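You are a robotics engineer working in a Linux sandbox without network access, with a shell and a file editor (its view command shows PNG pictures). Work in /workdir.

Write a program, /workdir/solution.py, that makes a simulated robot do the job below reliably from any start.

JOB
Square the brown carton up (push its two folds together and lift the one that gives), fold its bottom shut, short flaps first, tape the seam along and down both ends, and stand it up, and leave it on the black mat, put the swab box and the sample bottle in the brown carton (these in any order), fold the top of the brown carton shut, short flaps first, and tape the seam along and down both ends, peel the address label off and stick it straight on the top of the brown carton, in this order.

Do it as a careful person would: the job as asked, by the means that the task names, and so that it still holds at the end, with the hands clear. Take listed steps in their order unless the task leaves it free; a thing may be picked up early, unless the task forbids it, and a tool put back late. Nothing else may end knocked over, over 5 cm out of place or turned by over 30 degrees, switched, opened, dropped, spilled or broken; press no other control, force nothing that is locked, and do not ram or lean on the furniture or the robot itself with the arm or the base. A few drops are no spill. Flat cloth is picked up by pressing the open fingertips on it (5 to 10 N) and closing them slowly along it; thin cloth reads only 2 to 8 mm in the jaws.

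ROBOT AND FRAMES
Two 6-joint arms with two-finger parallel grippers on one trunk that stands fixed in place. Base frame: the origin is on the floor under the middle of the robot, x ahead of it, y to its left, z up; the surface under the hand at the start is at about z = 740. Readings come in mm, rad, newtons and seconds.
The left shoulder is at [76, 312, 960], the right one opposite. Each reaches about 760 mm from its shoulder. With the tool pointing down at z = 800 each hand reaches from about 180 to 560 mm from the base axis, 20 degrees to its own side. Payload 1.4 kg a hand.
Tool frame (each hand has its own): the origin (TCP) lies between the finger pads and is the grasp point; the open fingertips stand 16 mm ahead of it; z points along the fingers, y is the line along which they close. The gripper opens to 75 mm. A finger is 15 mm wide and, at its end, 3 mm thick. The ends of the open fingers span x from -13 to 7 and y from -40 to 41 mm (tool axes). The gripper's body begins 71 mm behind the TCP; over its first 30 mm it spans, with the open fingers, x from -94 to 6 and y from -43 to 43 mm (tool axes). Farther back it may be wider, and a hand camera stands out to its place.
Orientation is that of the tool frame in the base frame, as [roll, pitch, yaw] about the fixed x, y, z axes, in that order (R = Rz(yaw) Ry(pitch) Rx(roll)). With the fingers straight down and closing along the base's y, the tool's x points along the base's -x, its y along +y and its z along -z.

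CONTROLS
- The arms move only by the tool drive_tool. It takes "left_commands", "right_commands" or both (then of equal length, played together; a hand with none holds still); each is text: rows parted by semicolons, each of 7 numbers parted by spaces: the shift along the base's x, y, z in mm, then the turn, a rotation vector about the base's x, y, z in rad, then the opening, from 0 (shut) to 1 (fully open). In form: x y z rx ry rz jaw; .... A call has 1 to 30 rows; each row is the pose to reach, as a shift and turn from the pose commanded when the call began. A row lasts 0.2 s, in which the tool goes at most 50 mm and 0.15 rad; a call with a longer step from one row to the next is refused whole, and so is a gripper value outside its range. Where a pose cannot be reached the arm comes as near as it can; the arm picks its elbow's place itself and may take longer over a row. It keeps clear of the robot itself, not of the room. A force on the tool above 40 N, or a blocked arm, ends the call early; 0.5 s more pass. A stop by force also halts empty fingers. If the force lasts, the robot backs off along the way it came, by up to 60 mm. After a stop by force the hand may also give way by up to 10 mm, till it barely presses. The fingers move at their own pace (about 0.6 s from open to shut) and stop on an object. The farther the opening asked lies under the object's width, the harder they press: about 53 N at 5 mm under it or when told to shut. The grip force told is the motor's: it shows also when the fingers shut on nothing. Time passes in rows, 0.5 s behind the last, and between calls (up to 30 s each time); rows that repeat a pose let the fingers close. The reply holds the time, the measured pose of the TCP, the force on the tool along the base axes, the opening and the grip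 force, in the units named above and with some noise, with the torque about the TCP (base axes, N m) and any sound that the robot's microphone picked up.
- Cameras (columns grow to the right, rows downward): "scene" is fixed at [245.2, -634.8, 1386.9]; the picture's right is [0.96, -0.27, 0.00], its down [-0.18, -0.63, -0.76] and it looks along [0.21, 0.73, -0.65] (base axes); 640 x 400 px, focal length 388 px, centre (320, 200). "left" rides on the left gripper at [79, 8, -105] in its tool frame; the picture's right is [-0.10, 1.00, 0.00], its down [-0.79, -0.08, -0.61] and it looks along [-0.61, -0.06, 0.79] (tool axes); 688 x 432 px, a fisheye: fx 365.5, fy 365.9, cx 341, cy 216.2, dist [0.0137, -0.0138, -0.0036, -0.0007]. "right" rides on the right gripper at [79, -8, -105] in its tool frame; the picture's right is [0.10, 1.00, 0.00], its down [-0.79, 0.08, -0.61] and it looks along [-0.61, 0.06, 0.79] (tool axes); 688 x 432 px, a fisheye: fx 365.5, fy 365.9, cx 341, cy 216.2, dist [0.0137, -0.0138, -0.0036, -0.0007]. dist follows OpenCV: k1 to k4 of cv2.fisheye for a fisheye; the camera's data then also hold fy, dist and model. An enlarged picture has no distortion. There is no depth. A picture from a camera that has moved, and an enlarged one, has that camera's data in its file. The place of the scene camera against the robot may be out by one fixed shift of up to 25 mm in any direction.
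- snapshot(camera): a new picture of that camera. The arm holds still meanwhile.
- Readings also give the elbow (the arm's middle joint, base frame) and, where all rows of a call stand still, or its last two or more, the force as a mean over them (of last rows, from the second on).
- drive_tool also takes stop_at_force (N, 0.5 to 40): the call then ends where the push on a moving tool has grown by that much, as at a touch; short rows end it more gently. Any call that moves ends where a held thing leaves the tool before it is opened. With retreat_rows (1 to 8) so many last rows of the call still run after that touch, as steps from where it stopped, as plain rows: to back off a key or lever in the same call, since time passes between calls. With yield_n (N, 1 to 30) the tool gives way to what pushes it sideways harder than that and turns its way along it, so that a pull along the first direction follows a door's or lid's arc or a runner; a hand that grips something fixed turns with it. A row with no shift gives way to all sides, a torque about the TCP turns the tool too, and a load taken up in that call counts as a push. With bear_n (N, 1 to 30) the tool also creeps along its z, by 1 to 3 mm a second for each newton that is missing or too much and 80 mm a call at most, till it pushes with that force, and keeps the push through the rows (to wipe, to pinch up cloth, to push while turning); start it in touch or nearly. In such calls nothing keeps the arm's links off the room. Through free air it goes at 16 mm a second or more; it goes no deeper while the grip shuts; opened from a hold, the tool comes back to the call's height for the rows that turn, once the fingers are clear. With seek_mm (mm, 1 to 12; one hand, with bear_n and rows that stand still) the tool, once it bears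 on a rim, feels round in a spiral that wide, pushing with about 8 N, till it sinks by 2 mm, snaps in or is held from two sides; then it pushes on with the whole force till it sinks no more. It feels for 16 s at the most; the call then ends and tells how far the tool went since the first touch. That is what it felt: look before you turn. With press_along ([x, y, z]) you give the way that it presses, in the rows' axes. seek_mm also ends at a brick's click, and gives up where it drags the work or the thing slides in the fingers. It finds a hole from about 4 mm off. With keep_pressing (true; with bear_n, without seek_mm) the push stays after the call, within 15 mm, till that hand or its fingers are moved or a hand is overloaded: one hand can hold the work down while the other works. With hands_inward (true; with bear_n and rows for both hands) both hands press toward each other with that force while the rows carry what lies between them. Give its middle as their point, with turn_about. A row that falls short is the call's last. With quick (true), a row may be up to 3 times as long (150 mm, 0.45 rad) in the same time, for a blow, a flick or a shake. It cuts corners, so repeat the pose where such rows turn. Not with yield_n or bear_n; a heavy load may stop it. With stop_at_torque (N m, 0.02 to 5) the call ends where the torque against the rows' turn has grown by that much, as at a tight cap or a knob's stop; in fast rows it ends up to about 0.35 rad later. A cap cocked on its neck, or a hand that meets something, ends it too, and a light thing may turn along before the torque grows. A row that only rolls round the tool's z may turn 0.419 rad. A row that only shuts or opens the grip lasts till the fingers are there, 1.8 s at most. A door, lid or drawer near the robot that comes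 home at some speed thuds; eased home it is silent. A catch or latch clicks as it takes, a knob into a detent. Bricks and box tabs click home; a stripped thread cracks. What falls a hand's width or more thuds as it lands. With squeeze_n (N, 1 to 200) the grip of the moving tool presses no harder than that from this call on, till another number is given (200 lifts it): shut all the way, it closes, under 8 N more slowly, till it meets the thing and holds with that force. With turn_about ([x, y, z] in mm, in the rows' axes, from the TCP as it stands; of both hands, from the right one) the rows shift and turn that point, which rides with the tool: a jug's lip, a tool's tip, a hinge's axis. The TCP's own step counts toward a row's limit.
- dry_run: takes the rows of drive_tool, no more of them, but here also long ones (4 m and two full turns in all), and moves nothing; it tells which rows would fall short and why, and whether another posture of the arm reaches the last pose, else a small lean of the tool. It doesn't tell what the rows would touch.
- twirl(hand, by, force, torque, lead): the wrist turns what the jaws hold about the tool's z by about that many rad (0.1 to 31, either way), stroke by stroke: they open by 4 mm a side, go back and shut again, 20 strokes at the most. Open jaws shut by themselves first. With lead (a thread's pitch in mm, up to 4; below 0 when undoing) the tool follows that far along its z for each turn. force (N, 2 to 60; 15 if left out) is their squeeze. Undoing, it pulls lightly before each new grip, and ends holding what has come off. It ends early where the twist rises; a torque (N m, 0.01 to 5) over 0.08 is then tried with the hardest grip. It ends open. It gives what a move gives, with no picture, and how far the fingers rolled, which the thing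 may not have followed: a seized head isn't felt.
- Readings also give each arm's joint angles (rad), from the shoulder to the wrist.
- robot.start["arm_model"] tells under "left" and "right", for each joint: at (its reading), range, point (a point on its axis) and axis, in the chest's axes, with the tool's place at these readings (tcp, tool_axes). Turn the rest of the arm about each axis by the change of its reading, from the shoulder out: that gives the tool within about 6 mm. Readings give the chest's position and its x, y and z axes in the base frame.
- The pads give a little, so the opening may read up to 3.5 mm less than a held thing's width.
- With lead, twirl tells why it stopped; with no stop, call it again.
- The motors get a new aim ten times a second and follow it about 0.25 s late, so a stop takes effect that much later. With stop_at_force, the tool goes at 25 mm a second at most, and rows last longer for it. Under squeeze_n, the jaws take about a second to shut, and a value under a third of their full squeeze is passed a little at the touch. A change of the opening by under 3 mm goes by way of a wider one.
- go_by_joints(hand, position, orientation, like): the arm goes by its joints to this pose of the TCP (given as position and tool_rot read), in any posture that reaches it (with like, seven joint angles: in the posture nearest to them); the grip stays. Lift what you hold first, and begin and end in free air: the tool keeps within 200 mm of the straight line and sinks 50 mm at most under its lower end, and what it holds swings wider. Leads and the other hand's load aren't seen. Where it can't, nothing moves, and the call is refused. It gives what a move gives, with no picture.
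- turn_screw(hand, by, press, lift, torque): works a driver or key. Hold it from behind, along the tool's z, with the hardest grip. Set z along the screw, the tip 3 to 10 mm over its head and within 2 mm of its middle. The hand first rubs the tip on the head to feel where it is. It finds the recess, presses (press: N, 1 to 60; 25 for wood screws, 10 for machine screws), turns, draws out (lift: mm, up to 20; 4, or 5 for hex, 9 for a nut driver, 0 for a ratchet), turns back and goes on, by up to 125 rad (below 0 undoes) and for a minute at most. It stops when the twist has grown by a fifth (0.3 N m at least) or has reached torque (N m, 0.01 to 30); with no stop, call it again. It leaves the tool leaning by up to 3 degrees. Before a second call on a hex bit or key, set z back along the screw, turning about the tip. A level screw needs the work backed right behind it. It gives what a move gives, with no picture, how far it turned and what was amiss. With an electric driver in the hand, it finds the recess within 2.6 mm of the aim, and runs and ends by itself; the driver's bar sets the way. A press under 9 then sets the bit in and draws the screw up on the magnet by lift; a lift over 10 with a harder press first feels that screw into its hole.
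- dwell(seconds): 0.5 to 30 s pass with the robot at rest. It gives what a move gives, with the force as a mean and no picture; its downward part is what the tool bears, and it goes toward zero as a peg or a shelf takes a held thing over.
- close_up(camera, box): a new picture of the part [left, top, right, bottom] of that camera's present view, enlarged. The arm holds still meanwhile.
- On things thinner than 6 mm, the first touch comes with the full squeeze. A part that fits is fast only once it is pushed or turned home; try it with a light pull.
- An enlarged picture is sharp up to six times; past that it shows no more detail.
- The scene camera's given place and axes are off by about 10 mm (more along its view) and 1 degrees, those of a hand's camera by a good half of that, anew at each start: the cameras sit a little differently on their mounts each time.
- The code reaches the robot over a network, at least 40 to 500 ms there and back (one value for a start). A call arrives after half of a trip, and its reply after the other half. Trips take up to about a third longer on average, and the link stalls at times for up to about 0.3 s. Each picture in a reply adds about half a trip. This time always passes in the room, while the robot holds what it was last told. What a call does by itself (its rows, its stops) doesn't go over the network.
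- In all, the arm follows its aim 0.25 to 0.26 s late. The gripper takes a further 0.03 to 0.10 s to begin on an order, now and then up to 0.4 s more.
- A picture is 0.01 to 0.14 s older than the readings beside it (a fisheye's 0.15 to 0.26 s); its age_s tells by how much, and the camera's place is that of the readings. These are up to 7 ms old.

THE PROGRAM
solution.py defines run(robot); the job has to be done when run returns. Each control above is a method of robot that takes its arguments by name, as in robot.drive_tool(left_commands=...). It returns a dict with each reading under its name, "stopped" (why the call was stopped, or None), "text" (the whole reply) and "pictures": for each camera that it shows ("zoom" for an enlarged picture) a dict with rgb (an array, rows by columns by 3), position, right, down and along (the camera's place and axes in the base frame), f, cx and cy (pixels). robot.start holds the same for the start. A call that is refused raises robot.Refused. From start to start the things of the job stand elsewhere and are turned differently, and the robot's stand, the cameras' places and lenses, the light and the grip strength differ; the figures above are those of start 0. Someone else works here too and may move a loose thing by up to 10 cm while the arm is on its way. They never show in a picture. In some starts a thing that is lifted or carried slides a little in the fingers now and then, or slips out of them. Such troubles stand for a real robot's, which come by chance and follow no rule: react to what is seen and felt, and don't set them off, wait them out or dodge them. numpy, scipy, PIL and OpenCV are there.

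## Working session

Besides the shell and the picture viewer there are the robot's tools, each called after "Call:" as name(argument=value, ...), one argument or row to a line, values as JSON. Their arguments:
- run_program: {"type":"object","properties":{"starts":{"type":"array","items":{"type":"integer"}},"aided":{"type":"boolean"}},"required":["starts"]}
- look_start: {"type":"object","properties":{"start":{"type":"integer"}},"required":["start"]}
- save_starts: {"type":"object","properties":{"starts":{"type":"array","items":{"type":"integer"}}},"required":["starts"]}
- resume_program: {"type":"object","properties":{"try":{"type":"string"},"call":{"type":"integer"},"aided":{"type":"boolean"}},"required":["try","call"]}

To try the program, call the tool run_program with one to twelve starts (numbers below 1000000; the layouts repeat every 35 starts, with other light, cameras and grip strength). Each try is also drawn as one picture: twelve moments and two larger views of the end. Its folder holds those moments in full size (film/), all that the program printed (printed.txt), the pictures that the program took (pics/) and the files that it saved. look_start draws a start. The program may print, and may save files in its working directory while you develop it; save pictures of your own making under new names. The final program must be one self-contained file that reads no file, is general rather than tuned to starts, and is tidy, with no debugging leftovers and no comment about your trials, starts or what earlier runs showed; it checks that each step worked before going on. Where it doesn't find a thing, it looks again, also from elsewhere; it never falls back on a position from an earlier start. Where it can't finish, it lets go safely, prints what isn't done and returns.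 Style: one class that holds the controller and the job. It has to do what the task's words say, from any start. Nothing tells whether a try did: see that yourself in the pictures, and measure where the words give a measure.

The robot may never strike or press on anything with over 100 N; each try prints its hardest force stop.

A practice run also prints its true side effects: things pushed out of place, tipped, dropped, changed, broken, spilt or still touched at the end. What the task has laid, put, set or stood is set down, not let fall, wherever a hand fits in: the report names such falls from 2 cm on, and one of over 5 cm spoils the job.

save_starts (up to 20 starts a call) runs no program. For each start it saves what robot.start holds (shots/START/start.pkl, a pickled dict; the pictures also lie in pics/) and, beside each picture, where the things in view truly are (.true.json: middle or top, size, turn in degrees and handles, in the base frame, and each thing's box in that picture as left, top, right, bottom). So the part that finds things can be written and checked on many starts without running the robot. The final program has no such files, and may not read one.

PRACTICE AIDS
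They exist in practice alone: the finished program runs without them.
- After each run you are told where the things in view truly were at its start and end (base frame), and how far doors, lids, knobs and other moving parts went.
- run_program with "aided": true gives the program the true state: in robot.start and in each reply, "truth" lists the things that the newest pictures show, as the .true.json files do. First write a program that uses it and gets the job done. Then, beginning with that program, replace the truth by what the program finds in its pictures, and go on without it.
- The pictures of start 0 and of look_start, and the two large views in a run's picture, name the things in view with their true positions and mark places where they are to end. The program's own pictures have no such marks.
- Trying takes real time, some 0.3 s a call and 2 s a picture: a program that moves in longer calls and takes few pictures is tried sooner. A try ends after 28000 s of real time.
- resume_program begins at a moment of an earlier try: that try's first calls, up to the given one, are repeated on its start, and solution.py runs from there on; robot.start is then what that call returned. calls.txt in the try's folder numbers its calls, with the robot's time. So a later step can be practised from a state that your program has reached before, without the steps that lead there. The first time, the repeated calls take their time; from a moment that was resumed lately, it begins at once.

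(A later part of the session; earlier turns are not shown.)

```bash
cd /workdir; cat src/d2_pick.py src/d5_tape.py
```

```text
    # ------------------------------------------------------------------------- picking and placing

    def locate(self, hand, name):
        """Finds a thing anew in the hand's view, or else from elsewhere; tells whether the hand is still over it."""
        before, view = self.places[name], self.snap(hand)
        turn, shape = HAUNTS[name][2][2], SHAPES[name]

        def likely(places):
            """What the carton hides is not seen, and a thing is sooner near where it was than far off."""
            sight = np.linspace(view.eye[0], at(places, shape[:2][-1][1].mean(0)), 12, axis=1)
            return (box_gap(sight, -10, self.solids["carton"]) > 0) / (1 + norm((places - before)[:, :2]) / 1000)

        for count, spread in enumerate((130, 150, 300, 450)):
            for far, enough in ((25, 0.68), (spread, 0.58), (15, 0.5)):
                place = self.fit([view], shape, before, (far, far, turn if far == spread else turn / 8), 2000, likely)[0]
                right, seen = fill([view], shape[:2], place)
                self.trace("locate " + name, [view], name, place, place - before, right, seen)
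                if right > enough and seen > 0.3:
                    if name == "gun" and view.eye[1][:, 2] @ rz(place[2]) @ X < 0:
                        place = self.fit([view], shape + BUTT_END, place, (14, 6, 4), 500)[0]
                    self.note(name, place)
                    return count == 0 and (np.abs(place - before) < (20, 20, 12)).all()
            view = self.look(hand, at(before, 770 * Z), novelty=25)
        raise RuntimeError("the %s is not in sight" % name)

    def find(self, hand, name):
        """Looks for a thing if it has slipped out of the hand."""
        if name not in self.solids:
            self.peer(hand, at(self.places[name], 770 * Z))
            self.locate(hand, name)

    def pick(self, hand, name, plan, tightest=-8):
        """Picks a thing up; the plan gives the TCP and the tool's axes in the thing's frame."""
        narrow, squeeze, (least, most) = GRIPS[name]
        self.park(OTHER[hand])
        self.find(hand, name)
        for count in range(8):
            point, R = plan()
            leeway = self.grasp_leeway(hand, name, self.places[name], point, R)
            opening = narrow + np.clip((leeway - 4) / 37.5, 0, 0.2)
            if leeway < tightest:
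                if count > 2:
                    raise RuntimeError("there is no room to grip the %s" % name)
                self.look(hand, at(self.places[name], 770 * Z), steep=(60, 88), novelty=25)
                self.locate(hand, name)
                continue

            def grasp(height):
                return over(on(self.places[name], point, R, opening, point=ZERO), SIDES[hand], height)

            self.travel(hand, grasp(100), hold=1)
            if not self.locate(hand, name):
                continue
            self.reach(within=3, **{hand: grasp(48)})
            if not self.locate(hand, name):
                continue
            self.reach(within=2.5, **{hand: grasp(36)})
            self.reach(9, 2.5, **{hand: grasp(0)})
            width = self.grip(hand, 0, squeeze)
            self.trace("grip " + name, width, leeway)
            if least < width < most:
                self.take(hand, name, point, R)
                lifts = 33 * Z + np.vstack([ZERO, rz(np.arange(0, 360, 45)) @ (20 * X)])
                q, slack = self.joints(hand, shifted(grasp(0), lifts))
                best = (np.minimum(self.room(hand, q), 10) + 30 * np.minimum(slack, 0)).argmax()
                self.move(12, **{hand: shifted(grasp(0), lifts[best], 0)})
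                return
            self.grip(hand, opening)
            self.move(**{hand: grasp(60)})
        raise RuntimeError("the %s cannot be gripped" % name)

    def take(self, hand, name, point, R):
        """From now on the thing counts as a part of the hand."""
        arm = self.arms[hand]
        arm.held, arm.cargo = (name, point, R), np.c_[(BALLS[name][:, :3] - point) @ R, BALLS[name][:, 3]]
        arm.weight, arm.balance = GUN_WEIGHT * (name == "gun"), (GUN_BALANCE - point) @ R
        self.solids.pop(name, None)
        self.homes.setdefault(name, self.places[name])

    def see_gun(self):
        """Sees with the left camera how the gun, held by its neck, has shifted and turned in the fingers."""
        view = self.look("left", self.where("right", 130 * X), distance=(280, 400), steep=(25, 50), inward=(60, 110))
        pose, (point, R) = self.pose("right"), by_the_neck()

        def parts(x):
            return [pose.p + ((corners - point) @ R @ back(ry(x[..., 3])) + x[..., None, :3]) @ pose.R.T
                    for _, corners, _ in SHAPES["gun"]]

        found = climb(lambda x: sum(cover(view, "gaudy", project(view.eye, part)[:, None]) for part in parts(x)),
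                      np.zeros(4), (15, 8, 15, 35), self.rng)[0]
        share = fill([view], [("gaudy", parts(found)[1], 1)], ZERO)[0]
        self.trace("held gun", [view], [("gaudy", part, 1) for part in parts(found)], ZERO, found, share)
        if share < 0.6:
            raise RuntimeError("the tape gun is not in the hand")
        return found

    def lower(self, hand, target):
        """Lowers the held thing until it stands, which comes early if it has slid in the fingers."""
        for height in (36, 29, 22, 15, 9, 3, -2):
            self.move(6, 1, **{hand: shifted(target, height * Z)})
            lag = self.lag(hand, ZERO)[2]
            if lag < -8:
                self.trace("plan", "lower", height, lag)
                self.move(6, 1, **{hand: shifted(target, (height - lag - 4) * Z)})
                return

    def release(self, hand, jaw):
        arm = self.arms[hand]
        arm.held, arm.cargo, arm.weight = None, np.zeros((0, 4)), 0
        self.drive({hand: [self.order(hand, arm.goal)]}, {hand: [arm.jaw]}, 1)
        self.grip(hand, jaw)

    def put(self, hand, place):
        """Sets what the hand holds down on the table."""
        name, point, R = self.arms[hand].held
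        target = on(place, point, R, point=ZERO)
        hover = over(shifted(target, 35 * Z), SIDES[hand], 25)
        self.travel(hand, hover)
        self.reach(within=4, **{hand: hover})
        self.lower(hand, target)
        self.release(hand, GRIPS[name][0])
        self.move(20, **{hand: [shifted(target, 30 * Z), over(target, SIDES[hand], 70)]})
        self.note(name, place)
        self.trace("put " + name, place)

    def grasp_leeway(self, hand, name, place, point, R):
        grasp = on(place, point, R, GRIPS[name][0], point=ZERO)
        return self.leeway({hand: [grasp, shifted(grasp, 35 * Z), over(grasp, SIDES[hand], 100)]}, [name])

    def free_spot(self, name, place):
        """The gap that a thing at these places has to all else, and to the table's edges."""
        mat, balls = self.places["mat"], BALLS[name]
        gap = box_gap(at(place[..., None, :], balls[:, :3]), balls[:, 3], self.obstacles([name]))
        return np.minimum(gap, np.minimum(place[..., 0] - mat[0] + 125, mat[1] + 345 - place[..., 1]))

    def plan_stage(self, grips, reserved):
        """A spot near the gun's own, out of the carton's way, that suits these grips; and their leeway."""
        mat, home = self.places["mat"], self.homes.get("gun", self.places["gun"])
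        self.solids["reserved"] = [solid(site, block(2 * SIDE, 2 * END, TABLE, top + 40))
                                   for top, site in self.sites.items()] + list(reserved)

        def leeway(x, y, yaw):
            place = vec(x, y, yaw)
            return np.min([self.free_spot("gun", place)]
                          + [self.grasp_leeway("right", "gun", place, *grip) for grip in grips], 0)

        plans = [self.choose(leeway, (*home[:2], 60 * way), (mat[0] - 90, mat[1] - 480, 65 * way - 65),
                             (mat[0] + 190, mat[1] - 200, 65 * way + 65), 22, True) for way in (1, -1)]
        del self.solids["reserved"]
        self.trace("plan", *plans)
        return max(plans, key=lambda plan: min(plan[1], 20))

    def gun_grip(self, *places):
        """A grip on the gun's handle, best on its butt, that suits where it lies and these places; and its leeway."""
        def plan(point, heading, most):
            def grip(pitch, lean):
                return point, rz(heading) @ leaning(-1, pitch, lean)

            def leeway(*settings):
                return np.min([self.grasp_leeway("right", "gun", place, *grip(*settings))
                               for place in (self.places["gun"], *places)], 0)

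            settings, gap = self.choose(leeway, (0, 0), -most, most, 15)
            self.trace("plan", "gun grip", heading, settings, gap)
            return grip(*settings), gap

        plans = []
        for point, heading, *most in ((BUTT, 0, 55, 0), (NECK, 180, 15, 0), (BUTT, 0, 55, 25), (NECK, 180, 15, 25)):
            plans.append(plan(point, heading, np.array(most)))
            if plans[-1][1] > 2:
                break
        return max(plans, key=lambda plan: plan[1])

    def stage_gun(self, *grips, reserved=()):
        """Turns the gun round on the table, so that the hand can take it with these grips."""
        self.pick("right", "gun", lambda: self.gun_grip()[0])
        self.stage = self.plan_stage([self.arms["right"].held[1:], *grips], reserved)[0]
        self.put("right", self.stage)

    def take_gun(self, top):
        """Brings the gun to the carton's right end; if it slides more than the arm can make up for, grips it anew."""
        place = self.places["carton"]
        ready, least = self.roller(-END - 45, top - 50, 62), min(4, self.taping_reach(top, place)[1] - 3)
        for tolerance in (2, 4, 6, 8, 12):
            self.find("right", "gun")
            if self.grasp_leeway("right", "gun", self.places["gun"], *by_the_neck()) < -5:
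                self.stage_gun(by_the_neck())
            self.pick("right", "gun", by_the_neck)
            self.travel("right", ready, hold=1)
            along, _, across, turn = self.see_gun()
            for left_over in np.linspace(0, turn, 7):
                self.take("right", "gun", *by_the_neck(turn - left_over, across - 193 * sin(left_over)))
                if self.taping_reach(top, place)[1] > least:
                    break
            if abs(along - 5) < 13 and abs(left_over) < tolerance:
                return
            self.put("right", self.stage)
        raise RuntimeError("the tape gun keeps sliding in the fingers")

    def return_gun(self):
        home = self.homes["gun"]
        self.find("right", "gun")
        if self.gun_grip(home)[1] < -4:
            self.stage_gun((BUTT, DOWN))
        self.pick("right", "gun", lambda: self.gun_grip(home)[0])
        self.put("right", home)
        self.locate("right", "gun")
        off = self.places["gun"] - home
        if norm(off[:2]) > 25 or abs(wrap(off[2])) > 15:
            raise RuntimeError("the tape gun is not back in its place")

    # ------------------------------------------------------------------------- taping

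    def roller(self, y, z, slant, force=ZERO, place=None):
        """The gun's roller over the carton's seam; at a slant of 90 the gun hangs straight down."""
        point, R = (self.arms["right"].held or by_the_neck())[-2:]
        axes = rx(90 - slant) @ leaning(-1, 90, 0) @ by_the_neck()[1].T
        return on(self.places["carton"] if place is None else place, vec(0, y, z), axes @ R, None, force, (ROLLER - point) @ R)

    def roll(self, y, z, slant, press=ZERO, pull=ZERO, speed=7):
        """Moves the roller while it presses on the carton and pulls at the tape; gives what was heard."""
        target = self.roller(y, z, slant, press + pull)
        heard = self.move(speed, 1, right=target)
        self.trace("roll", y, z, slant, self.lag("right", target.point), heard)
        self.trim("right", target.point, rz(self.places["carton"][2]) @ unit(press), 0.6)
        return heard

    def hold_down(self, target, hints=()):
        """Presses the left hand's tips on the carton; gives the way by which it came."""
        way = self.travel("left", shifted(target, 65 * Z), hints=hints)
        self.reach(within=3, left=shifted(target, 55 * Z))
        self.move(8, 2, left=[target, pressing(target, -22 * Z)])
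        self.trace("hold", self.lag("left"))
        return way

    def tape_lengths(self, top):
        """How much tape the latest pictures show on both sides of the seam: along it, down the left and right ends.

        On a shaded end, the tape's sheen dulls its colour; there it is told by being unlike the wall beside it.
        """
        place, across, down = self.places["carton"], (-7, 7, -48, 48), np.arange(top - 1, top - 44, -2)
        lengths = []
        for normal, points in ((Z, grid(across, np.arange(1 - END, END, 2), [top])), (Y, grid(across, [END], down)),
                               (-Y, grid(across, [-END], down))):
            spots = at(place, points).reshape(4, -1, 3)
            taped = np.zeros(spots[:2, :, 0].shape, bool)
            for view in self.views:
                if unit(view.eye[0] - spots[0, 0]) @ rz(place[2]) @ normal > 0.2:
                    pixels = project(view.eye, spots).clip(-1, WIDTH)
                    taped |= sample(evidence(view, "gaudy"), pixels[:2]) > 0
                    if normal is not Z:
                        tones = sample(np.dstack(view.tones).astype(np.float32), pixels)
                        unlike = norm(tones[:2, None] - tones[2:]).min(1) > 0.09
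                        taped |= unlike & (sample(evidence(view, "brown"), pixels) > 0).all(0)
            lengths.append(2 * int(taped.all(0).sum()))
        self.trace("plan", "tape", lengths)
        return np.array(lengths)

    def check_tape(self, top):
        """Glare or a slanting view may hide the tape, so an end that shows too little is looked at again."""
        self.see_carton(block(2 * SIDE, 2 * END, MAT_TOP, top))
        for again in (True, True, False):
            short = self.tape_lengths(top) < (170, 30, 30)
            if not short.any():
                return
            for (hand, side), missing in zip(SIDES.items(), short[0] | short[1:]):
                if again and missing:
                    self.views.append(self.look(hand, at(self.places["carton"], (0, side * END, top - 20)), novelty=25,
                                                distance=(230, 380), steep=(30, 55), inward=(55, 115)))
        self.taped = None
        raise RuntimeError("the tape does not cover the seam and both ends")

    def taping_leeway(self, place, top, slant):
        """The leeway of the right arm on its way with the gun, and of the left one where it reaches over that."""
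        def slack(*way):
            return np.min([self.joints("right", self.roller(y, top + z, tilt, place=place))[1] for y, z, tilt in way], 0)

        def hold(settings):
            rolling = self.roller(END + 22, top - 10, slant, place=place)
            targets = [shifted(holding(place, top, *settings), z * Z) for z in (-15, 65)]
            return np.min([np.minimum(self.apart({"left": target, "right": rolling}) - 12,
                                      3 * self.joints("left", target)[1]) for target in targets], 0)

        return np.min([5 * slack((-END - 45, -50, 62), (-END - 12, -56, 62), (END + 22, 18, 140), (END + 57, 60, 110)) + 5,
                       5 * slack((END + 15, 12, slant), (END + 15, -70, slant), (END + 28, -45, slant)),
                       np.max([hold(settings) for settings in HOLDS], 0)], 0)

    def taping_reach(self, top, place):
        """The gun's slant for the left end of the carton at that place, and the arms' leeway."""
        slants = np.arange(170, 146, -2.5)
        leeway = self.taping_leeway(place + 0 * slants[:, None], top, slants)
        return slants[np.argmax(np.minimum(leeway, 17))], leeway.max()

    def tapeable(self, top):
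        """Whether the carton stands about as well for taping as on its site."""
        place, site = self.places["carton"], self.sites[top]
        enough = min(11, self.taping_reach(top, site)[1] - 2)
        return self.taping_reach(top, place)[1] > enough and (np.abs(place - site) < (45, 45, 12)).all()

    def tape(self, top):
        """Runs one strip up the right end, along the seam and down the left end, and cuts it."""
        self.take_gun(top)
        hold = on(self.places["carton"], top * Z, rz(-90) @ leaning(1, 45, 0), 0.9)
        self.hold_down(hold)
        self.tape_up(top)
        self.move(12, left=[hold, shifted(hold, 30 * Z)])
        self.travel("left", vec(25, -15, 105, 78, 0, 0), 0)
        slant = self.taping_reach(top, self.places["carton"])[0]
        self.tape_along(top, slant)
        self.tape_down(top, slant)
        self.taped = top
        self.put("right", self.stage)

    def tape_up(self, top):
        """Sticks the tape to the right end, rolls up it, and lifts the roller over the edge onto the seam."""
        wall, level = -END - ROLLER_RADIUS, top + ROLLER_RADIUS
        for _ in range(2):
            self.roll(wall - 20, top - 56, 62, speed=15)
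        for force in (5.5, 7, 8.5):
            self.roll(wall, top - 56, 62, force * Y, speed=5)
            if "rip" in self.roll(wall, top - 36, 62, force * Y, Z, 5):
                break
        else:
            raise RuntimeError("the tape does not stick")
        self.roll(wall, top - 13, 62, 5.5 * Y, 1.5 * Z, 5)
        self.roll(wall - 2, top, 62, speed=5)
        self.roll(wall - 2, level + 10, 62)
        self.roll(14 - END, level + 10, 62)
        self.roll(16 - END, level, 62, -7 * Z, 0.5 * Y, 5)
        self.lay(level, 45 - END)

    def lay(self, level, goal):
        """Rolls on along the seam; where no tape is heard to unroll, it goes back and presses harder."""
        def roll(y, force, pull):
            return self.roll(y, level, np.interp(y, (45 - END, END - 42, END - 12), (62, 120, 130)), -force * Z, pull * Y)

        for force in PRESSES:
            if force > PRESSES[0]:
                roll(max(goal - 60, 14 - END), force, -1.5)
            if "rip" in roll(goal, force, 1.5):
                return
        raise RuntimeError("the tape does not follow the roller")

    def tape_along(self, top, slant):
        """Rolls along the seam and past the far edge, and slants the gun for the way down."""
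        level = top + ROLLER_RADIUS
        for y in np.linspace(75 - END, END - 12, 5):
            self.lay(level, y)
        self.roll(END - 10, level + 5, 135)
        self.roll(END + 22, level + 5, 140)
        self.roll(END + 22, top - 10, slant)

    def tape_down(self, top, slant):
        """Rolls down the left end while the left arm reaches over the right one and holds the carton; then cuts."""
        place, wall = self.places["carton"], END + ROLLER_RADIUS

        def leeway(*settings):
            targets = [shifted(holding(place, top, *settings), z * Z) for z in (-15, 65)]
            return self.leeway({"left": targets}, ["carton"], True)

        settings, gap = self.choose(leeway, (0, 0, -40, 35, 0), (-30, -60, -90, 10, -90), (30, 40, 10, 45, 90), 35)
        self.trace("plan", "hold", slant, settings, gap, self.taping_reach(top, place))
        arch = [(a, *rest, 0, 0) for a in (25, -15, -45) for rest in ((-25, 75, 45), (-5, 50, 45), (15, 40, 55))]
        hold = holding(place, top, *settings)
        way = self.hold_down(hold, arch)
        for depth in (13, 28, 45):
            self.roll(wall, top - depth, slant, -5.5 * Y, -2 * Z, 5)
        self.roll(wall + 14, top - 45, slant)
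        self.move(12, left=[hold, shifted(hold, 65 * Z)])
        self.travel("left", way[0], hints=[*way, *arch])
        self.move(15, right=[self.roller(wall + 25, top - 40, 135), self.roller(wall + 45, top + 60, 110)])
```

```bash
cd /workdir; cat src/d0_survey.py src/d1_square.py src/d6_load.py
```

```text
    # ------------------------------------------------------------------------- the survey

    def furnish(self, margin=0):
        """Places the furniture round the mat."""
        for name, corners in FURNITURE.items():
            middle, half, axes = solid(self.places["mat"], corners)
            self.solids[name] = [(middle, half + (margin, margin, 0), axes)]

    def survey(self):
        """Calibrates both arms on the flat carton and the mat."""
        for arm in self.arms.values():
            arm.fix, arm.apexes = NO_FIX, None
        self.solids = {}
        for heading in (0, 25, -25, None):
            view = self.snap("right")
            flat = self.fit([view], SHAPES["flat"], (420, -50, 0), (250, 250, 90))[0]
            right, seen = fill([view], SHAPES["flat"], flat)
            if right > 0.75 and seen > 0.3:
                break
            if heading is None:
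                raise RuntimeError("the flat carton is not in sight")
            self.travel("right", aim((280, -200 + 4 * heading, 990), rz(heading) @ ry(-12) @ DOWN, 1), hold=1)
        self.places["mat"], self.places["flat"], self.sightings = flat * (1, 1, 0), flat, []
        self.furnish(70)
        self.solids["things"] = [solid(flat * (1, 1, 0), block(600, 900, TABLE, 830))]
        views = []
        for hand in ("right", "left"):
            self.park(OTHER[hand])
            for count in range(9):
                view = self.peer(hand, at(self.places["flat"], 750 * Z), (330, 450), (45, 88), novelty=25)
                self.place_on_flat(view)
                views.append(view)
                if count >= 3:
                    self.find_apexes(hand, [view for view in views if view.hand == hand])
                if self.register(view, ["flat"], (14, 7, 4), (12, 3)):
                    self.places["flat"] = self.calibrate(self.places["flat"])
                if self.arms[hand].apexes is not None:
                    break
        for view in views:
            view.eye = self.eye(view.hand, view.q)
        self.places["mat"] = self.find_mat(views, self.places["flat"] * (1, 1, 0))
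        for _ in range(2):
            self.sightings = []
            placed = [view for view in views if self.register(view, ["mat", "flat"], (12, 6, 3), (6, 1.5))]
            if len(placed) < 5:
                raise RuntimeError("the mat's edges are not clear in the pictures")
            self.places["flat"] = self.sighted_flat = self.calibrate(self.places["flat"])
            for view in views:
                view.eye = self.eye(view.hand, view.q)
        self.furnish()
        self.places["flat"] = self.right_way_round(views, self.places["flat"])
        for hand, side in SIDES.items():
            views.append(self.look(hand, at(self.places["mat"], (40, 270 * side, 770))))
        for name, (_, middle, spread) in HAUNTS.items():
            self.note(name, self.fit(views, SHAPES[name], self.places["mat"] + middle, spread, 4000)[0])
        del self.solids["things"]
        self.note("carton", self.places["flat"], SHAPES["flat"][0][1])
        self.places["carton"] = at(self.places["flat"], 70 * Y) + self.places["flat"] * Z
        self.views = views  # dev

    def find_mat(self, views, near):
        """The place where most of the mat's rim shows a step from dark to pale."""
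        points, normals = RIMS["mat"][:2]
        darks = [evidence(view, "dark") for view in views]

        def score(places):
            sides = [at(places[:, None], points + off * normals) for off in (-7, 7)]
            total = 0
            for view, dark in zip(views, darks):
                inner, outer = (sample(dark, project(view.eye, side).clip(-1, WIDTH)) for side in sides)
                total = total + np.minimum(inner, -outer).clip(0).sum(1)
            return total

        return climb(score, near, (130, 130, 3), self.rng, 2500)[0]

    @staticmethod
    def right_way_round(views, flat):
        """Of the flat carton's two headings, the one that has the slots between its upper flaps at its left."""
        def slots(place):
            lines = grid(np.arange(22, 39, 2), np.r_[-112:-59:4, 60:113:4], [751])[:, (1, 0, 2)].reshape(9, -1, 3)
            depth = 0
            for view in views:
                pixels = project(view.eye, at(place, lines)).clip(-1, WIDTH)
                clear = sample(view.hidden.astype(np.float32), pixels).max(0) == 0
                light = sample(view.tones[2].astype(np.float32), pixels)[:, clear].sum(1)
                depth += np.median(light) - light.min()
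            return depth

        return max((vec(*flat[:2], wrap(flat[2] + turn)) for turn in (0, 180)), key=slots)

    def place_on_flat(self, view):
        """Turns a picture's camera pose until the flat carton's silhouette fits."""
        local = (at(self.places["flat"], SHAPES["flat"][0][1]) - view.eye[0]) @ view.eye[1]
        toward = unit(local.mean(0))

        def score(changes):
            moved = (local - changes[:, None, 3:] * toward) @ spin(changes[:, :3])
            return cover(view, "brown", project((ZERO, np.eye(3)), moved[:, None]))

        change = climb(score, np.zeros(4), (10, 10, 10, 30), self.rng)[0]
        view.sums.clear()
        view.eye = view.eye[0] + view.eye[1] @ toward * change[3], view.eye[1] @ spin(change[:3])

    # ------------------------------------------------------------------------- squaring

    def clear_of_things(self, place, points, ignore=()):
        """The gap between points of the carton at these places and the other things."""
        return box_gap(at(place[..., None, :], points), 0, self.obstacles(["carton", *ignore]))

    def views_of(self, place, height, inwards=((-180, 180),) * 2):
        """A picture of the carton from each hand."""
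        return [self.look(hand, at(place, height * Z), distance=(350, 450), steep=(30, 62), inward=inward)
                for hand, inward in zip(SIDES, inwards)]

    def see_tube(self, near, *shapes):
        """Finds the untaped carton; gives its place, the angle by which it is open, and which shape it has."""
        views = self.views_of(near, 790 if not shapes else 840)
        fits = {shape: climb(lambda x: match(views, [("brown", shape(x[:, 3:].clip(0, 135)), 1)], x[:, :3]),
                             np.r_[near, 65], (100, 100, 30, 68), self.rng, 3000, 13)
                for shape in shapes or [lying_tube]}
        shape = max(fits, key=lambda shape: fits[shape][1])
        place, angle = fits[shape][0][:3], fits[shape][0][3].clip(0, 135)
        self.note("carton", place, shape(angle))
        self.trace(shape.__name__, views, [("brown", shape(angle), 1)], place, angle)
        return place, angle, shape

    def squaring_leeway(self, x, y, yaw, along, pitch, left_lean, right_lean, ignore=()):
        place = vec(x, y, yaw)

        def tip(side, y, z, lean):
            return on(place, vec(along, y, z), leaning(side, pitch, lean), 0)

        ways = {"left": [tip(1, END + 16, z, left_lean) for z in (745, 800)],
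                "right": [tip(-1, -258, z, right_lean) for z in (745, 790)] + [tip(-1, -38, 866, 10)]}
        for hand, side in SIDES.items():
            ways[hand].append(pinch(place, side, vec(-38, 0, 790), 25, 20))
        walls = np.vstack([grid(np.linspace(-120, 120, 7), [y], [z]) for y, z in ((-243, 748), (END, 748), (130, 815))])
        fold = at(place, vec(along, END, 0)) - self.places["mat"]
        off_the_step = np.abs(MAT_SIZE[1] / 2 - fold[..., 1] - 12) - 4  # the left tip would catch on the mat's edge
        return np.min([self.leeway(ways, ["carton", *ignore]), self.clear_of_things(place, walls, ignore),
                       x - self.places["mat"][0] + 120, off_the_step], 0)

    def squaring_site(self, near, ignore=()):
        """The nearest place where the flat carton can be opened, and the leeway there."""
        mat = self.places["mat"]
        bounds = (*near[:2], 0), (mat[0] - 70, mat[1] - 60, -13), (mat[0] + 90, mat[1] + 170, 13)
        settings, leeway = self.choose(lambda *settings: self.squaring_leeway(*settings, ignore),
                                       *np.hstack([bounds, SQUARING_HANDS]), 20, True)
        return settings[:3], leeway

    def squaring_hands(self, place):
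        """Where along the folds the tips push, the hands' pitch and leans, and the leeway that this leaves."""
        return self.choose(lambda *hands: self.squaring_leeway(*(place + 0 * hands[0][:, None]).T, *hands),
                           *SQUARING_HANDS, 14)

    def align_flat(self, place):
        """Drags the flat carton until it can be opened where it lies; gives its place."""
        for drags in range(12):
            site, best = self.squaring_site(place)
            leeway = self.squaring_hands(place)[1]
            self.trace("site", site, best, place, leeway)
            if abs(place[2]) < 20 and leeway > min(10, best - 3) - drags / 2:
                return place
            place = self.see_tube(self.drag(place, site))[0]
        raise RuntimeError("the flat carton does not come to a place where it can be opened")

    def drag(self, place, site):
        """Slides the flat carton toward a site under both hands' fingertips; gives where it should then be."""
        start, site = (at(spot, (0, -70, 0)) + spot * Z for spot in (place, site))
        outline = np.vstack([rim(*FLAT_SIZE, 748)[0][::5], SHAPES["flat"][0][1][:4]])
        tight = max(0, 15 - self.clear_of_things(start, outline))

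        def tips(side, goal, pitch, lean, share, z=753, force=0):
            line = (start + share * (goal - start)) * (1, 1, 0) + (share - 0.5) * (goal - start) * Z
            return aim(at(line, (0, 90 * side, z)), leaning(side, pitch, lean), 0, -force * Z)

        def leeway(x, y, yaw, pitch, lean):
            goal = vec(x, y, yaw)
            ways = both(lambda side: [tips(side, goal, pitch, lean, share, z) for share in (0, 1.1) for z in (753, 790)])
            gaps = [self.clear_of_things(start + share * (goal - start), outline) + tight * (1 - share)
                    for share in (0.25, 0.5, 0.75, 1)]
            return np.minimum(self.leeway(ways, ["carton"]), np.min(gaps, 0))

        low, high = start - (120, 120, 45), start + (120, 120, 45)
        *goal, pitch, lean = self.choose(leeway, (*site.clip(low, high), 10, 12), (*low, 5, 10), (*high, 45, 45), 12)[0]
        goal = np.array(goal)
        past = 1 + 9 / max(12, norm((goal - start) * (1, 1, 1.5)))  # the soft arms trail their aim
        self.trace("drag", start, goal, pitch, lean)
        self.bring(**both(lambda side: tips(side, goal, pitch, lean, 0, 790)))
        self.move(10, 1, **both(lambda side: [tips(side, goal, pitch, lean, 0, force=force) for force in (0, 5)]))
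        self.move(10, 2, **both(lambda side: [tips(side, goal, pitch, lean, share, force=5)
                                              for share in (0.25, 0.5, 0.75, 1, past)]))
        self.move(15, **both(lambda side: tips(side, goal, pitch, lean, past, 790)))
        return at(goal, (0, 70, 0)) + goal * Z

    def square(self):
        """Opens the flat carton and bends its walls past square, so that they spring back to square."""
        place, angle, _ = self.see_tube(self.places["carton"])
        for higher in (0, -1.5, 1.5, 0, -2.5):
            if angle > 78:
                return
            if angle < 25:
                place = self.align_flat(place)
            self.open_tube(place, angle if angle > 12 else 0, higher)
            place, angle, _ = self.see_tube(place)
        if angle <= 78:
            raise RuntimeError("the carton does not stay open")

    def open_tube(self, place, angle, higher):
        """Pushes the two folds together, lifts the one that gives, then squeezes on until the walls are past square.

        The flat carton gives only where the edges of both fingertips bear on the creases, between the two boards.
        """
        along, pitch, *leans = self.squaring_hands(place)[0]
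        levels = np.array([745.0, 745.0])

        def squeeze(angle, push, tilt=0, rise=0, off=0, down=0):
            """Both folds, the carton being open by that angle and tilted up at its left."""
            slope = angle - tilt
            left = vec(along, -96 + 200 * cos(tilt) + off - rise ** 2 / 400, levels[0] + 200 * sin(tilt) + rise)
            right = vec(along, -104 - 140 * cos(slope) - off, levels[1] + 140 * sin(slope) - angle / 20)
            force = push * unit(right - left)
            return {"left": on(place, left, leaning(1, pitch, leans[0]), 0, force - down * Z),
                    "right": on(place, right, leaning(-1, pitch, max(10, leans[1] - angle / 4)), 0, -force - down * Z)}

        def arc(*angles):
            return [squeeze(angle, np.interp(angle, (30, 50, 70, 90), (13, 8.5, 6.5, 5))) for angle in angles]

        def play(*stages, hold=1):
            """Gives the distance between the fingertips."""
            self.move(8, hold, **{hand: [stage[hand] for stage in stages] for hand in SIDES})
            return norm(self.where("left") - self.where("right"))

        def amiss(span, angle):
            """By how much the fingertips are farther apart than the folds should be."""
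            return span - shut + 340 - np.hypot(200 + 140 * cos(angle), 140 * sin(angle))

        beside, shut = squeeze(angle, 0, off=12), 337
        self.bring(**{hand: shifted(target, 45 * Z) for hand, target in beside.items()})
        self.reach(**{hand: shifted(target, 10 * Z) for hand, target in beside.items()})
        if angle == 0:
            play(squeeze(0, 0, off=12, down=8), hold=2)
            tips = np.array([self.where(hand) for hand in SIDES])
            steps = (MAT_TOP - TABLE) * (np.abs(tips[:, 1] - self.places["mat"][1]) > MAT_SIZE[1] / 2 - 3)
            rises = np.array([3.8, 8 + higher]) - 5 * sin(np.array(leans)) - 6 * sin(pitch)
            levels = np.minimum(tips[:, 2] + steps, 744.5) + np.maximum(rises, 1.2)
            self.trace("floor", along, pitch, leans, steps, list(levels * 10))
            for off in (12, 12, 7, 2, -3):
                play(squeeze(0, 0, off=off))
                self.trace("near", off)
                levels += [1.2 * (norm(self.lag(hand)) > 7) for hand in SIDES]
                for hand in SIDES:
                    self.trim(hand, touching=rz(place[2]) @ Y, gain=0.7)
            shut = play(squeeze(0, 5), squeeze(0, 12))
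            self.trace("touch", shut)
            if abs(shut - 338) > 20:
                self.move(12, **{hand: shifted(target, 45 * Z) for hand, target in beside.items()})
                return
            play(squeeze(0, 12, rise=20), squeeze(0, 25, rise=28), squeeze(0, 26, rise=40), hold=3)
            self.trace("lift")
            span = play(squeeze(0, 17, rise=50), squeeze(10, 16, rise=25), squeeze(20, 15), *arc(35), hold=2)
            self.trace("rock", span, amiss(span, 35))
            if not -14 < amiss(span, 35) < 8:
                play(squeeze(20, 8), squeeze(8, 6), squeeze(0, 3), squeeze(0, 0, off=15))
                return
        else:
            play(beside, squeeze(angle, 5))
        for step in range(max(50, int(angle) // 20 * 20 + 30), 111, 20):
            span = play(*arc(step - 10, step))
            self.trace("arc", step, amiss(span, step))
            if step < 60 and amiss(span, step) < -18:
                play(squeeze(step, 0, off=20))
                return
            if amiss(span, step) > 35:
                play(squeeze(step - 20, 1), squeeze(step - 30, 0, off=15))
                return
        play(squeeze(122, 6, 8), squeeze(134, 6, 16), hold=35)
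        self.trace("over")
        play(squeeze(122, 3, 8), squeeze(110, 2), squeeze(98, 1), squeeze(86, 0), squeeze(84, 0, off=12))
        self.trace("off")

    # ------------------------------------------------------------------------- filling

    @staticmethod
    def stowing(name, place, pitch, low, high):
        """The way of the left hand with a thing, from above the carton's flaps down to its floor."""
        if name == "box":
            stages = ((6, 980, high), (14, 886, (low + high) / 2), (22, 826, low), (22, 786, low))
            return [on(place, vec(x, 1.2 * pitch, z + 0.1 * low), ry(-tilt) @ rz(-90) @ leaning(1, pitch, 0), point=ZERO)
                    for x, z, tilt in stages]
        stages = ((-20, 1008, 1), (-28, 919, 0.5), (-35, 874, 0), (-35, 824, 0))
        return [on(place, vec(x, 0, z), leaning(1, pitch + share * (high - pitch), 0), point=ZERO)
                for x, z, share in stages]

    def stowing_leeway(self, name, *settings):
        return 4.5 * np.min([self.joints("left", target)[1] for target in self.stowing(name, *settings)], 0)

    def loading_site(self):
        """The free place on the mat, nearest to the taping site, where the left hand reaches down into the carton."""
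        mat = self.places["mat"]

        def leeway(x, y, yaw):
            site = vec(x, y, yaw)
            overhang = np.maximum(mat[0] - 66 - x, y - mat[1] - 85)
            return np.min([self.site_leeway(site) - 5, self.stowing_leeway("box", site, 0, 18, 34), 25 - 0.6 * overhang,
                           self.stowing_leeway("bottle", site, 10, 0, 34)], 0)

        site, leeway = self.choose(leeway, self.places["carton"], (mat[0] - 90, mat[1] - 85, -12),
                                   (mat[0] + 66, mat[1] + 120, 8))
        self.trace("plan", site, leeway)
        return site

    def plan_grip(self, name, free):
        """The left hand's grip on the box or the bottle, and its leeway; unless free, one that suits the carton."""
        place, (off, height) = self.places[name], HANDLES[name]
        toward = wrap(atan(place[1] - 300, place[0] - 60) - place[2])

        def grip(heading, pitch, lean, along):
            return vec(along * cos(heading), along * sin(heading), height), rz(heading) @ leaning(1, pitch, lean)

        def plan(heading, pitch, turn, lean, along):
            return self.choose(lambda *settings: self.grasp_leeway("left", name, place, *grip(*settings)),
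                               (heading, pitch, 0, off), (heading - turn, 0, -lean, off - 1.8 * along),
                               (heading + turn, 60 if free else 12, lean, off + along), 12)

        if name == "bottle":
            plans = [plan(toward, 10, 100, 0, 0)]
        else:
            plans = [plan(heading, 0, 0, 16 * free, 26 * free)
                     for heading in sorted((0, 180), key=lambda heading: abs(wrap(heading - toward)))]
        settings, leeway = max(plans, key=lambda plan: min(plan[1], 10))
        self.trace("plan", name, free, settings, leeway)
        return grip(*settings), leeway

    def fetch(self, *names):
        """Moves to a handier spot what stands on the mat, or cannot be gripped upright where it stands."""
        for name in names:
            self.find("left", name)
            on_mat = (2 * np.abs(self.places[name] - self.places["mat"])[:2] < MAT_SIZE).all()
            if on_mat or self.plan_grip(name, False)[1] < 3:
                self.pick("left", name, lambda: self.plan_grip(name, True)[0])
                self.put("left", self.near_spot())

    def inside(self, name):
        """Looks down into the carton; tells whether the thing's colour shows there."""
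        place = self.places["carton"]
        view = self.look("left", at(place, 790 * Z), distance=(300, 400), steep=(76, 88))
        opening = project(view.eye, at(place, block(140, 200, BOTTOM, BOTTOM)[:4])).astype(np.int32)
        within = cv2.fillConvexPoly(np.zeros((HEIGHT, WIDTH), np.uint8), opening, 1) > 0
        count = (evidence(view, "green" if name == "box" else "shaded blue")[within] > 0).sum()
        self.trace("inside", [view], [("brown", TALL, 1)], place, count)
        return count > 150

    def stow(self, name):
        """Puts a thing down in the carton."""
        if name not in self.solids and self.inside(name):
            return
        self.fetch(name)
        self.pick("left", name, lambda: self.plan_grip(name, False)[0], -2)
        place, pitch = self.places["carton"], np.degrees(np.arcsin(-self.arms["left"].held[2][2, 0]))
        tilts, leeway = self.choose(lambda *tilts: self.stowing_leeway(name, place, pitch, *tilts),
                                    (10, 20), (8, 10), (22, 40))
        self.trace("plan", tilts, leeway)
        way = self.stowing(name, place, pitch, *tilts)
        self.travel("left", way[0])
        for target in way[:3]:
            self.reach(15, 3, left=target)
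            self.trace("stow")
        self.lower("left", shifted(way[3], 2 * Z))
        self.trace("down", self.lag("left"))
        self.release("left", 0.72 if name == "box" else 0.66)
        self.move(15, 1, left=way[2::-1])
        self.trace("out")
        if not self.inside(name):
            raise RuntimeError("the %s is not in the carton" % name)

    def near_spot(self):
        """A free spot for what the left hand holds, where it can be taken again with an upright grip."""
        mat, (name, point, R) = self.places["mat"], self.arms["left"].held
        upright = rz(atan(R[1, 1], R[0, 1]) - 90) @ leaning(1, 8, 0)

        def leeway(x, y, yaw):
            place = vec(x, y, yaw)
            return np.min([self.free_spot(name, place) - 10]
                          + [self.grasp_leeway("left", name, place, point, axes) for axes in (R, upright)], 0)

        spot, leeway = self.choose(leeway, (430, mat[1] + 305, 0), (280, mat[1] + 245, -180), (520, mat[1] + 340, 180))
        self.trace("plan", spot, leeway)
        return spot
```

```bash
cd /workdir; cat src/d7_label.py src/e_run.py src/hook.py dev/strip.py; cat src/z_dev.py | head -110
```

```text
    # ------------------------------------------------------------------------- labelling

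    def peel(self):
        """Takes the label by the end that stands off its feeder, and draws it off upward.

        The shut fingers point at the feeder's edge, so that the label bends up there and is not kinked.
        """
        def stops(pitch, heading, across):
            x, z = -10 * sin(pitch), 10 * cos(pitch) + 2
            stages = ((-80, 70, 0.4), (-45, 15, 0.4), (-38, 0, 0.4), (x - 1, 1, 0.4), (x, z, 0.15), (x, z, 0),
                      (52, 113, 0), (15, 150, 0))
            return [on(self.places["label"], at(vec(FEEDER_EDGE, across, heading), vec(x, 0, 815 + z)),
                       rz(heading) @ leaning(1, pitch, 0) @ rz(-90), jaw) for x, z, jaw in stages]

        self.park("right")
        for _ in range(4):
            settings, leeway = self.choose(lambda *settings: self.leeway({"left": stops(*settings)}, ["label"]),
                                           (58, 0, 0), (38, 0, -24), (66, 14, 0), 12)
            self.trace("plan", settings, leeway)
            self.travel("left", stops(*settings)[0], hold=1)
            if self.locate("left", "label"):
                break
        else:
            raise RuntimeError("the label does not stay in its place")
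        way = stops(*settings)
        self.move(15, left=way[1])
        self.reach(10, left=way[2])
        self.reach(6, left=way[3])
        self.trace("at label")
        self.move(2, 1, left=way[4])
        self.trace("half")
        self.drive({"left": [self.arms["left"].ordered] * 4}, {"left": [0.1, 0.05, 0.02, 0]}, 4, squeeze_n=200)
        self.trace("shut")
        self.arms["left"].cargo = grid((-20, 20), [0], (35, 65, 95), [24])
        self.move(7, left=way[6:])
        self.trace("peeled")

    def see_label(self):
        """How the label hangs in the left hand, as the right camera sees it: its offset, its free length, its turn."""
        arm, pose = self.arms["left"], self.pose("left")
        view = self.look("right", self.where("left", 125 * Z), distance=(250, 350), steep=(45, 75), inward=(55, 110))

        def corners(x):
            across, free, turn, droop = np.moveaxis(x[..., None], -2, 0)
            sheet = vec(np.array([-1, 1, 1, -1] * 2) * LABEL_SIZE[1] / 2, 0, free * np.array([0, 0, 1, 1] * 2))
            sheet = sheet @ back(rx(droop[..., 0]) @ ry(turn[..., 0])) + across[..., None] * X
            return pose.p + (TIP + sheet) @ pose.R.T

        found = climb(lambda x: cover(view, "white", project(view.eye, corners(x))[:, None]),
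                      vec(0, 100, 0, 0), (40, 15, 25, 25), self.rng)[0]
        share = fill([view], [("white", corners(found), 1)], ZERO)[0]
        self.trace("held label", [view], [("white", corners(found), 1)], ZERO, found, share)
        if share < 0.6:
            arm.cargo = arm.cargo[:0]
            raise RuntimeError("the label is not in the hand")
        return found[:3]

    def pad(self, side, y, z=0, force=0):
        """Shut fingertips over the middle line of the carton's top."""
        return on(self.places["carton"], vec(0, y, TOP + z), leaning(side, 12, 40), 0, -force * Z)

    def stick(self):
        """Lowers the label on the top, free end first; the right hand presses that, and the left one slips off."""
        place, R = self.places["carton"], rz(-90) @ leaning(1, 62, 0) @ rz(-90)
        hover = on(place, vec(0, 10, TOP + 100), R, 0)
        self.travel("left", hover)
        self.reach(left=hover)
        across, free, turn = self.see_label()

        def tips(z, out=0, jaw=0):
            y = np.sqrt(free ** 2 - min(z, 62) ** 2 * (out == 0)) - LABEL_SIZE[0] / 2 - 2 + out
            return on(place, vec(0, y, TOP + z), R @ ry(-turn), jaw, point=TIP + across * X)

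        self.travel("right", self.pad(-1, -75, 70))
        self.reach(10, left=tips(78))
        self.move(5, 2, left=[tips(z) for z in (62, 48, 34, 20, 9)])
        self.trace("label down")
        self.reach(within=3, right=self.pad(-1, -28, 22))
        self.move(6, 3, right=[self.pad(-1, -28), self.pad(-1, -28, force=10)])
        self.release("left", 0.12)
        self.move(5, left=[tips(z, out, 0.12) for z, out in ((10, 14), (12, 29), (15, 49), (35, 74))])
        self.move(8, right=[self.pad(-1, -28), self.pad(-1, -28, 45)])
        self.trace("label free")

    def smooth(self):
        """Presses the label's middle, then wipes it toward both ends at once, so that the carton is not dragged."""
        self.bring(left=self.pad(1, 70, 45), right=self.pad(-1, -28, 45))
        self.reach(within=3, right=self.pad(-1, 0, 15))
        self.move(5, right=[self.pad(-1, 0, z, force) for z, force in ((0, 0), (0, 10), (0, 10), (0, 0), (15, 0))])
        self.reach(within=3, **both(lambda side: self.pad(side, 20 * side, 15)))
        stroke = ((20, 0, 0), (20, 0, 8), (54, 0, 8), (54, 0, 0), (60, 45, 0))
        self.move(5, 1, **both(lambda side: [self.pad(side, y * side, z, force) for y, z, force in stroke]))

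    def label_on_top(self):
        """Looks at the carton; gives the label's place in the carton's frame, or None if it is not on the top."""
        self.see_carton(SHUT)
        carton, shape = self.places["carton"], [("white", block(*LABEL_SIZE[::-1], TOP, TOP), 1)]
        place = self.fit(self.views, shape, carton, (50, 60, 40))[0]
        self.trace("label", self.views, shape, place, (place - carton) @ rz(carton[2]), fill(self.views, shape, place))
        off = (place - carton) @ rz(carton[2])
        return off if fill(self.views, shape, place)[0] > 0.6 and (np.abs(off[:2]) < (45, 60)).all() else None

    def label(self):
        left = self.arms["left"]
        if not len(left.cargo) and self.label_on_top() is None:
            self.peel()
        if len(left.cargo):
            self.stick()
        self.smooth()
        off = self.label_on_top()
        if off is None or (np.abs(off) > (33, 44, 8)).any():
            raise RuntimeError("the label does not lie straight on the top")


def run(robot):
    Packer(robot).work()
RESUME, FIRST, LAST = None, 0, 99
def _attempt(action):
    try: action()
    except Exception as e:
        print('TROUBLE', '<'.join(f.name for f in traceback.extract_tb(e.__traceback__)[:0:-1] if f.name not in ('<lambda>','go')), repr(e)[:150]); _attempt.n += 1
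        if not isinstance(e, RuntimeError): print(*traceback.format_exc().splitlines()[-7:], sep='\n')
        return False
    return True
_attempt.n = 0
Packer.attempt = staticmethod(_attempt)
def run(robot):
    sys.stdout = open('log.txt', 'w', buffering=1); t0 = time.process_time()
    if RESUME: self = dload(robot, RESUME)
    else:
        self = Packer(robot); self.n = 0; self.T = {t['name']: t for t in robot.start.get('truth') or []}
        self.lensinfo = {h: {k: v for k, v in robot.start['pictures'][h].items() if k != 'rgb'} for h in SIDES}
    PREP
    def wrapped(k, name, step):
        def go():
            step(); dsave(self, 'step%d' % k); print('DONE', k, name, 'call', self.n, 'time', self.reply['time'])
            if k == 0: surveyed(self)
        return name, go
    steps = [wrapped(k, *s) for k, s in enumerate(self.steps()) if FIRST <= k <= LAST]
    Packer.steps = lambda self: steps
    self.work()
    print('END calls', self.n, 'cpu %.0f' % (time.process_time() - t0), 'time', self.reply['time'], 'troubles', _attempt.n, 'MB', __import__('resource').getrusage(0).ru_maxrss // 1024)
def surveyed(self):
    V = self.views
    S = [(n, self.places[n]) for n in ('mat', 'flat', 'gun', 'box', 'bottle', 'label')]; draw(self, V, S, 'survey')
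    if 'black mat' not in self.T: return
    o = ['mat' + fmt(self.places['mat'] - vec(*self.T['black mat']['top'][:2], 0)), 'flat' + fmt(self.places['flat'] - tplace(self, 'brown carton', (70, 0, 0), 90)), 'apex', *[fmt((a.apexes - project(a.mount, APEXES)).ravel()) if a.apexes is not None else None for a in self.arms.values()]]
    for n, tn, dy in (('gun', 'red tape gun', 0), ('box', 'swab box', 0), ('bottle', 'sample bottle', 0), ('label', 'address label', 90)):
        p = self.places[n]; e = p - tplace(self, tn, dyaw=dy); e[2] = wrap(e[2], 180 if n == 'box' else 360) * (n != 'bottle'); o.append(n + fmt(e))
    print(*o)
import ast, glob, re
src = ''.join(open(f).read() for f in sorted(glob.glob('/workdir/src/[a-e]*_*.py')))
lines = src.split('\n'); drop = set()
for node in ast.walk(ast.parse(src)):
    if isinstance(node, (ast.Expr, ast.Assign)):
        text = lines[node.lineno - 1].strip()
        if text.startswith(('self.trace(', 'self.reply = ')) or text.endswith('# dev'): drop |= set(range(node.lineno, node.end_lineno + 1))
out = '\n'.join(l for k, l in enumerate(lines, 1) if k not in drop)
ast.parse(out); open('/workdir/solution.py', 'w').write(out)


# ================================================================ DEV
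import sys, pickle, time, traceback
np.set_printoptions(precision=1, suppress=True, linewidth=200)
_call = Packer.call
SHAPES['mat'] = [('dark', block(*MAT_SIZE, MAT_TOP, MAT_TOP), 1)]
def _dcall(self, control, **a):
    self.n += 1; q0 = [x.q for x in self.arms.values()]
    try: r = _call(self, control, **a)
    except Exception as e:
        print('   REFUSED', self.n, control, str(e)[:200]); raise
    for t in r.get('truth') or []: self.T[t['name']] = dict(t, n=self.n)
    known = ('stops so far', 'time', 'left_', 'right_', 'chest', 'left joints allow', 'right joints allow', 'taken')
    for l in r['text'].split('\n'):
        if l and not l.startswith(known) and 'times; it has' not in l and 'heard: rip' != l.strip(): print('   [%d] %s' % (self.n, l[:230]), *([fmt(x) for x in q0 + [a.q for a in self.arms.values()]] if not l.startswith('heard') else []))
    return r
Packer.call = _dcall
def rel(self, p):
    """true base position -> my frame"""
    M = self.T['black mat']['top']; p = np.array(p, float)
    return at(self.places['mat'], p - (M[0], M[1], 0))
def tplace(self, name, off=(0, 0, 0), dyaw=0):
    t = self.T.get(name)
    if t is None or 'black mat' not in self.T: return np.full(3, np.nan)
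    p = rel(self, np.array(t['centre']) + rz(t['yaw']) @ np.array(off, float))
    return vec(p[0], p[1], wrap(t['yaw'] + dyaw + self.places['mat'][2]))
def draw(self, views, shapes, name, scale=.5):
    ims = []
    for v in views:
        im = v.rgb[..., ::-1].clip(0, 255).astype('u1').copy(); im[v.hidden] = im[v.hidden] // 2 + np.array([40, 0, 40], 'u1')
        for shape, place in shapes:
            for k, c, w in (SHAPES[shape] if isinstance(shape, str) else shape):
                if w > 0: cv2.polylines(im, [cv2.convexHull(project(v.eye, at(place, c)).clip(-3e3, 3e3).round().astype('i4'))], True, (0, 255, 0), 1, cv2.LINE_AA)
        ims.append(cv2.resize(im[20:520, 60:940], None, fx=scale, fy=scale, interpolation=cv2.INTER_AREA))
    while len(ims) > 4 and len(ims) % 4: ims.append(ims[0] * 0)
    cv2.imwrite(name + '.jpg', np.vstack([np.hstack(ims[i:i + 4]) for i in range(0, len(ims), 4)]))
def dsave(self, name):
    d = {k: v for k, v in self.__dict__.items() if k not in ('robot', 'views')}
    d['arms'] = {h: {k: v for k, v in vars(a).items() if k != 'lens'} for h, a in self.arms.items()}
    d['lensinfo'] = self.lensinfo
    pickle.dump(d, open(name + '.pkl', 'wb'))
def dload(robot, path):
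    d = pickle.load(open(path, 'rb')); self = Packer.__new__(Packer); self.__dict__.update(d); self.robot = robot; self.taped = d.get('taped'); self.droop = d.get('droop', 0.)
    self.arms = {h: SimpleNamespace(**a) for h, a in d['arms'].items()}
    for h, p in d['lensinfo'].items():
        self.arms[h].lens = cv2.fisheye.initUndistortRectifyMap(np.array([[p['f'], 0, p['cx']], [0, p['fy'], p['cy']], [0, 0, 1]]), np.array(p['dist'], float), np.eye(3), np.array([[FOCAL, 0, MIDDLE[0]], [0, FOCAL, MIDDLE[1]], [0, 0, 1]]), (WIDTH, HEIGHT), cv2.CV_32FC1)
    return self
def cstate(self):
    o = []
    for n, t in sorted(self.T.items()):
        if n.startswith('brown carton ') and 'now' in t and n.split()[2] + n.split()[3] != 'rightwall' and n.split()[2] + n.split()[3] != 'backwall' and (abs(t['now']) > 2.5):
            o.append(''.join(x[0] for x in n.split()[2:4]).upper() + ('=' if t.get('n') == self.n else '~') + '%d' % t['now'])
    t = self.T.get('address label')
    if t and t.get('n') == self.n and 'gun' in self.places and self.n > 300 and len(self.arms['left'].cargo) + (abs(t['centre'][2] - 815) > 1): o = ['L', fmt(rel(self, t['centre'])), 'y%d t%d' % (t['yaw'], t['tilt']), fmt(t['foot_top_z'])]
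    t = self.T.get('red tape gun')
    if t and t.get('n') == self.n and t['centre'][2] > 800: o.insert(0, 'G%s y%d t%d' % (fmt(rel(self, t['centre'])), t['yaw'], t['tilt']))
    t = self.T.get('brown carton')
    return ('C%s%s y%d t%d ' % ('=' if t.get('n') == self.n else '~', rel(self, t['centre']).round().astype(int), t['yaw'], t['tilt']) if t else '') + ' '.join(o)
def fmt(x):
    if isinstance(x, (np.ndarray, list, tuple)): return '(' + ' '.join(fmt(y) for y in x) + ')'
    return '%.0f' % x if isinstance(x, (float, np.floating)) and abs(x) > 3 else '%.1f' % x if isinstance(x, (float, np.floating)) else str(x)
def keep(self, tag, views, place):
    V = [dict(hand=v.hand, eye=v.eye, png=cv2.imencode('.jpg', v.rgb.clip(0, 255).astype('u1'), [1, 97, 7, 0x111111])[1], hidden=np.packbits(v.hidden),
              off=[float(np.median((t - u)[200:300, 400:600])) for t, u in zip(tones_of(v.rgb.astype('f4')), v.tones.astype('f4'))]) for v in views]
    T = {n: (t, rel(self, t.get('centre') or t.get('top'))) for n, t in self.T.items() if 'black mat' in self.T and (t.get('centre') or t.get('top'))}
    pickle.dump(dict(V=V, T=T, place=place, n=self.n, mat=self.places['mat']), open('k%02d_%s.pkl' % (self.sheet, tag.replace(' ', '_')), 'wb'))
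def tones_of(rgb):
    tone = np.log(cv2.GaussianBlur(rgb, (0, 0), 0.9) + 2); return tone[..., 0] - tone[..., 1], tone[..., 1] - tone[..., 2], tone.mean(2)
def unkeep(path):
    d = pickle.load(open(path, 'rb')); V = []
    for v in d['V']:
        rgb = cv2.imdecode(v['png'], 1).astype('f4'); r, y, l = (t - np.float32(o) for t, o in zip(tones_of(rgb), v['off']))
        V.append(SimpleNamespace(hand=v['hand'], eye=v['eye'], rgb=rgb.astype('u1'), tones=np.array([r, y, l], 'f2'), hidden=np.unpackbits(v['hidden']).reshape(HEIGHT, WIDTH) > 0, maps={}, sums={}))
    d['V'] = V; return SimpleNamespace(**d)
def trace(self, tag, *a):
    if a and isinstance(a[0], list) and isinstance(a[0][0], SimpleNamespace):
        self.sheet = getattr(self, 'sheet', 0) + 1
        draw(self, a[0], [(a[1], a[2]), ('mat', self.places['mat'])], 'v%02d_%s' % (self.sheet, tag.replace(' ', '_'))); keep(self, tag, a[0], a[2]); a = a[2:]
        print(self.n, tag, *map(fmt, a), cstate(self) if 'black mat' in self.T else ''); return
    if tag in ('site', 'drag', 'plan'): print(self.n, tag, *map(fmt, a)); return
    print(self.n, tag, *map(fmt, a), *('%s%s F%s' % (h[0], fmt(self.where(h)), fmt(np.round(self.reply[h + '_ft_force']).astype(int))) for h in SIDES), cstate(self) if 'black mat' in self.T else '')
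Packer.trace = trace
_move = Packer.move
FINE = False
def _dmove(self, speed=30, hold=0, **ways):
    if not FINE: return _move(self, speed, hold, **ways)
    ways = {h: w if isinstance(w, list) else [w] for h, w in ways.items()}; heard = ''
    for k in range(max(map(len, ways.values()))):
        heard += _move(self, speed, hold, **{h: w[min(k, len(w) - 1)] for h, w in ways.items()}); self.trace('  fine')
    return heard
Packer.move = _dmove
_travel = Packer.travel
PATHS = False
def _dtravel(self, hand, *a, **k):
    marks = _travel(self, hand, *a, **k)
    if PATHS:
        print(self.n, 'travel', hand, 'lag', fmt(self.lag(hand)), 'F', fmt(np.array(self.reply[hand + '_ft_force'])), cstate(self))
        for p, q in zip(marks, marks[1:]):
            Q = np.linspace(p, q, 9); pose = self.pose(hand, Q); print('     ', fmt(q), fmt((pose.p + pose.R @ TIP)[[4, 8]]), fmt(self.room(hand, Q)))
    return marks
Packer.travel = _dtravel
```

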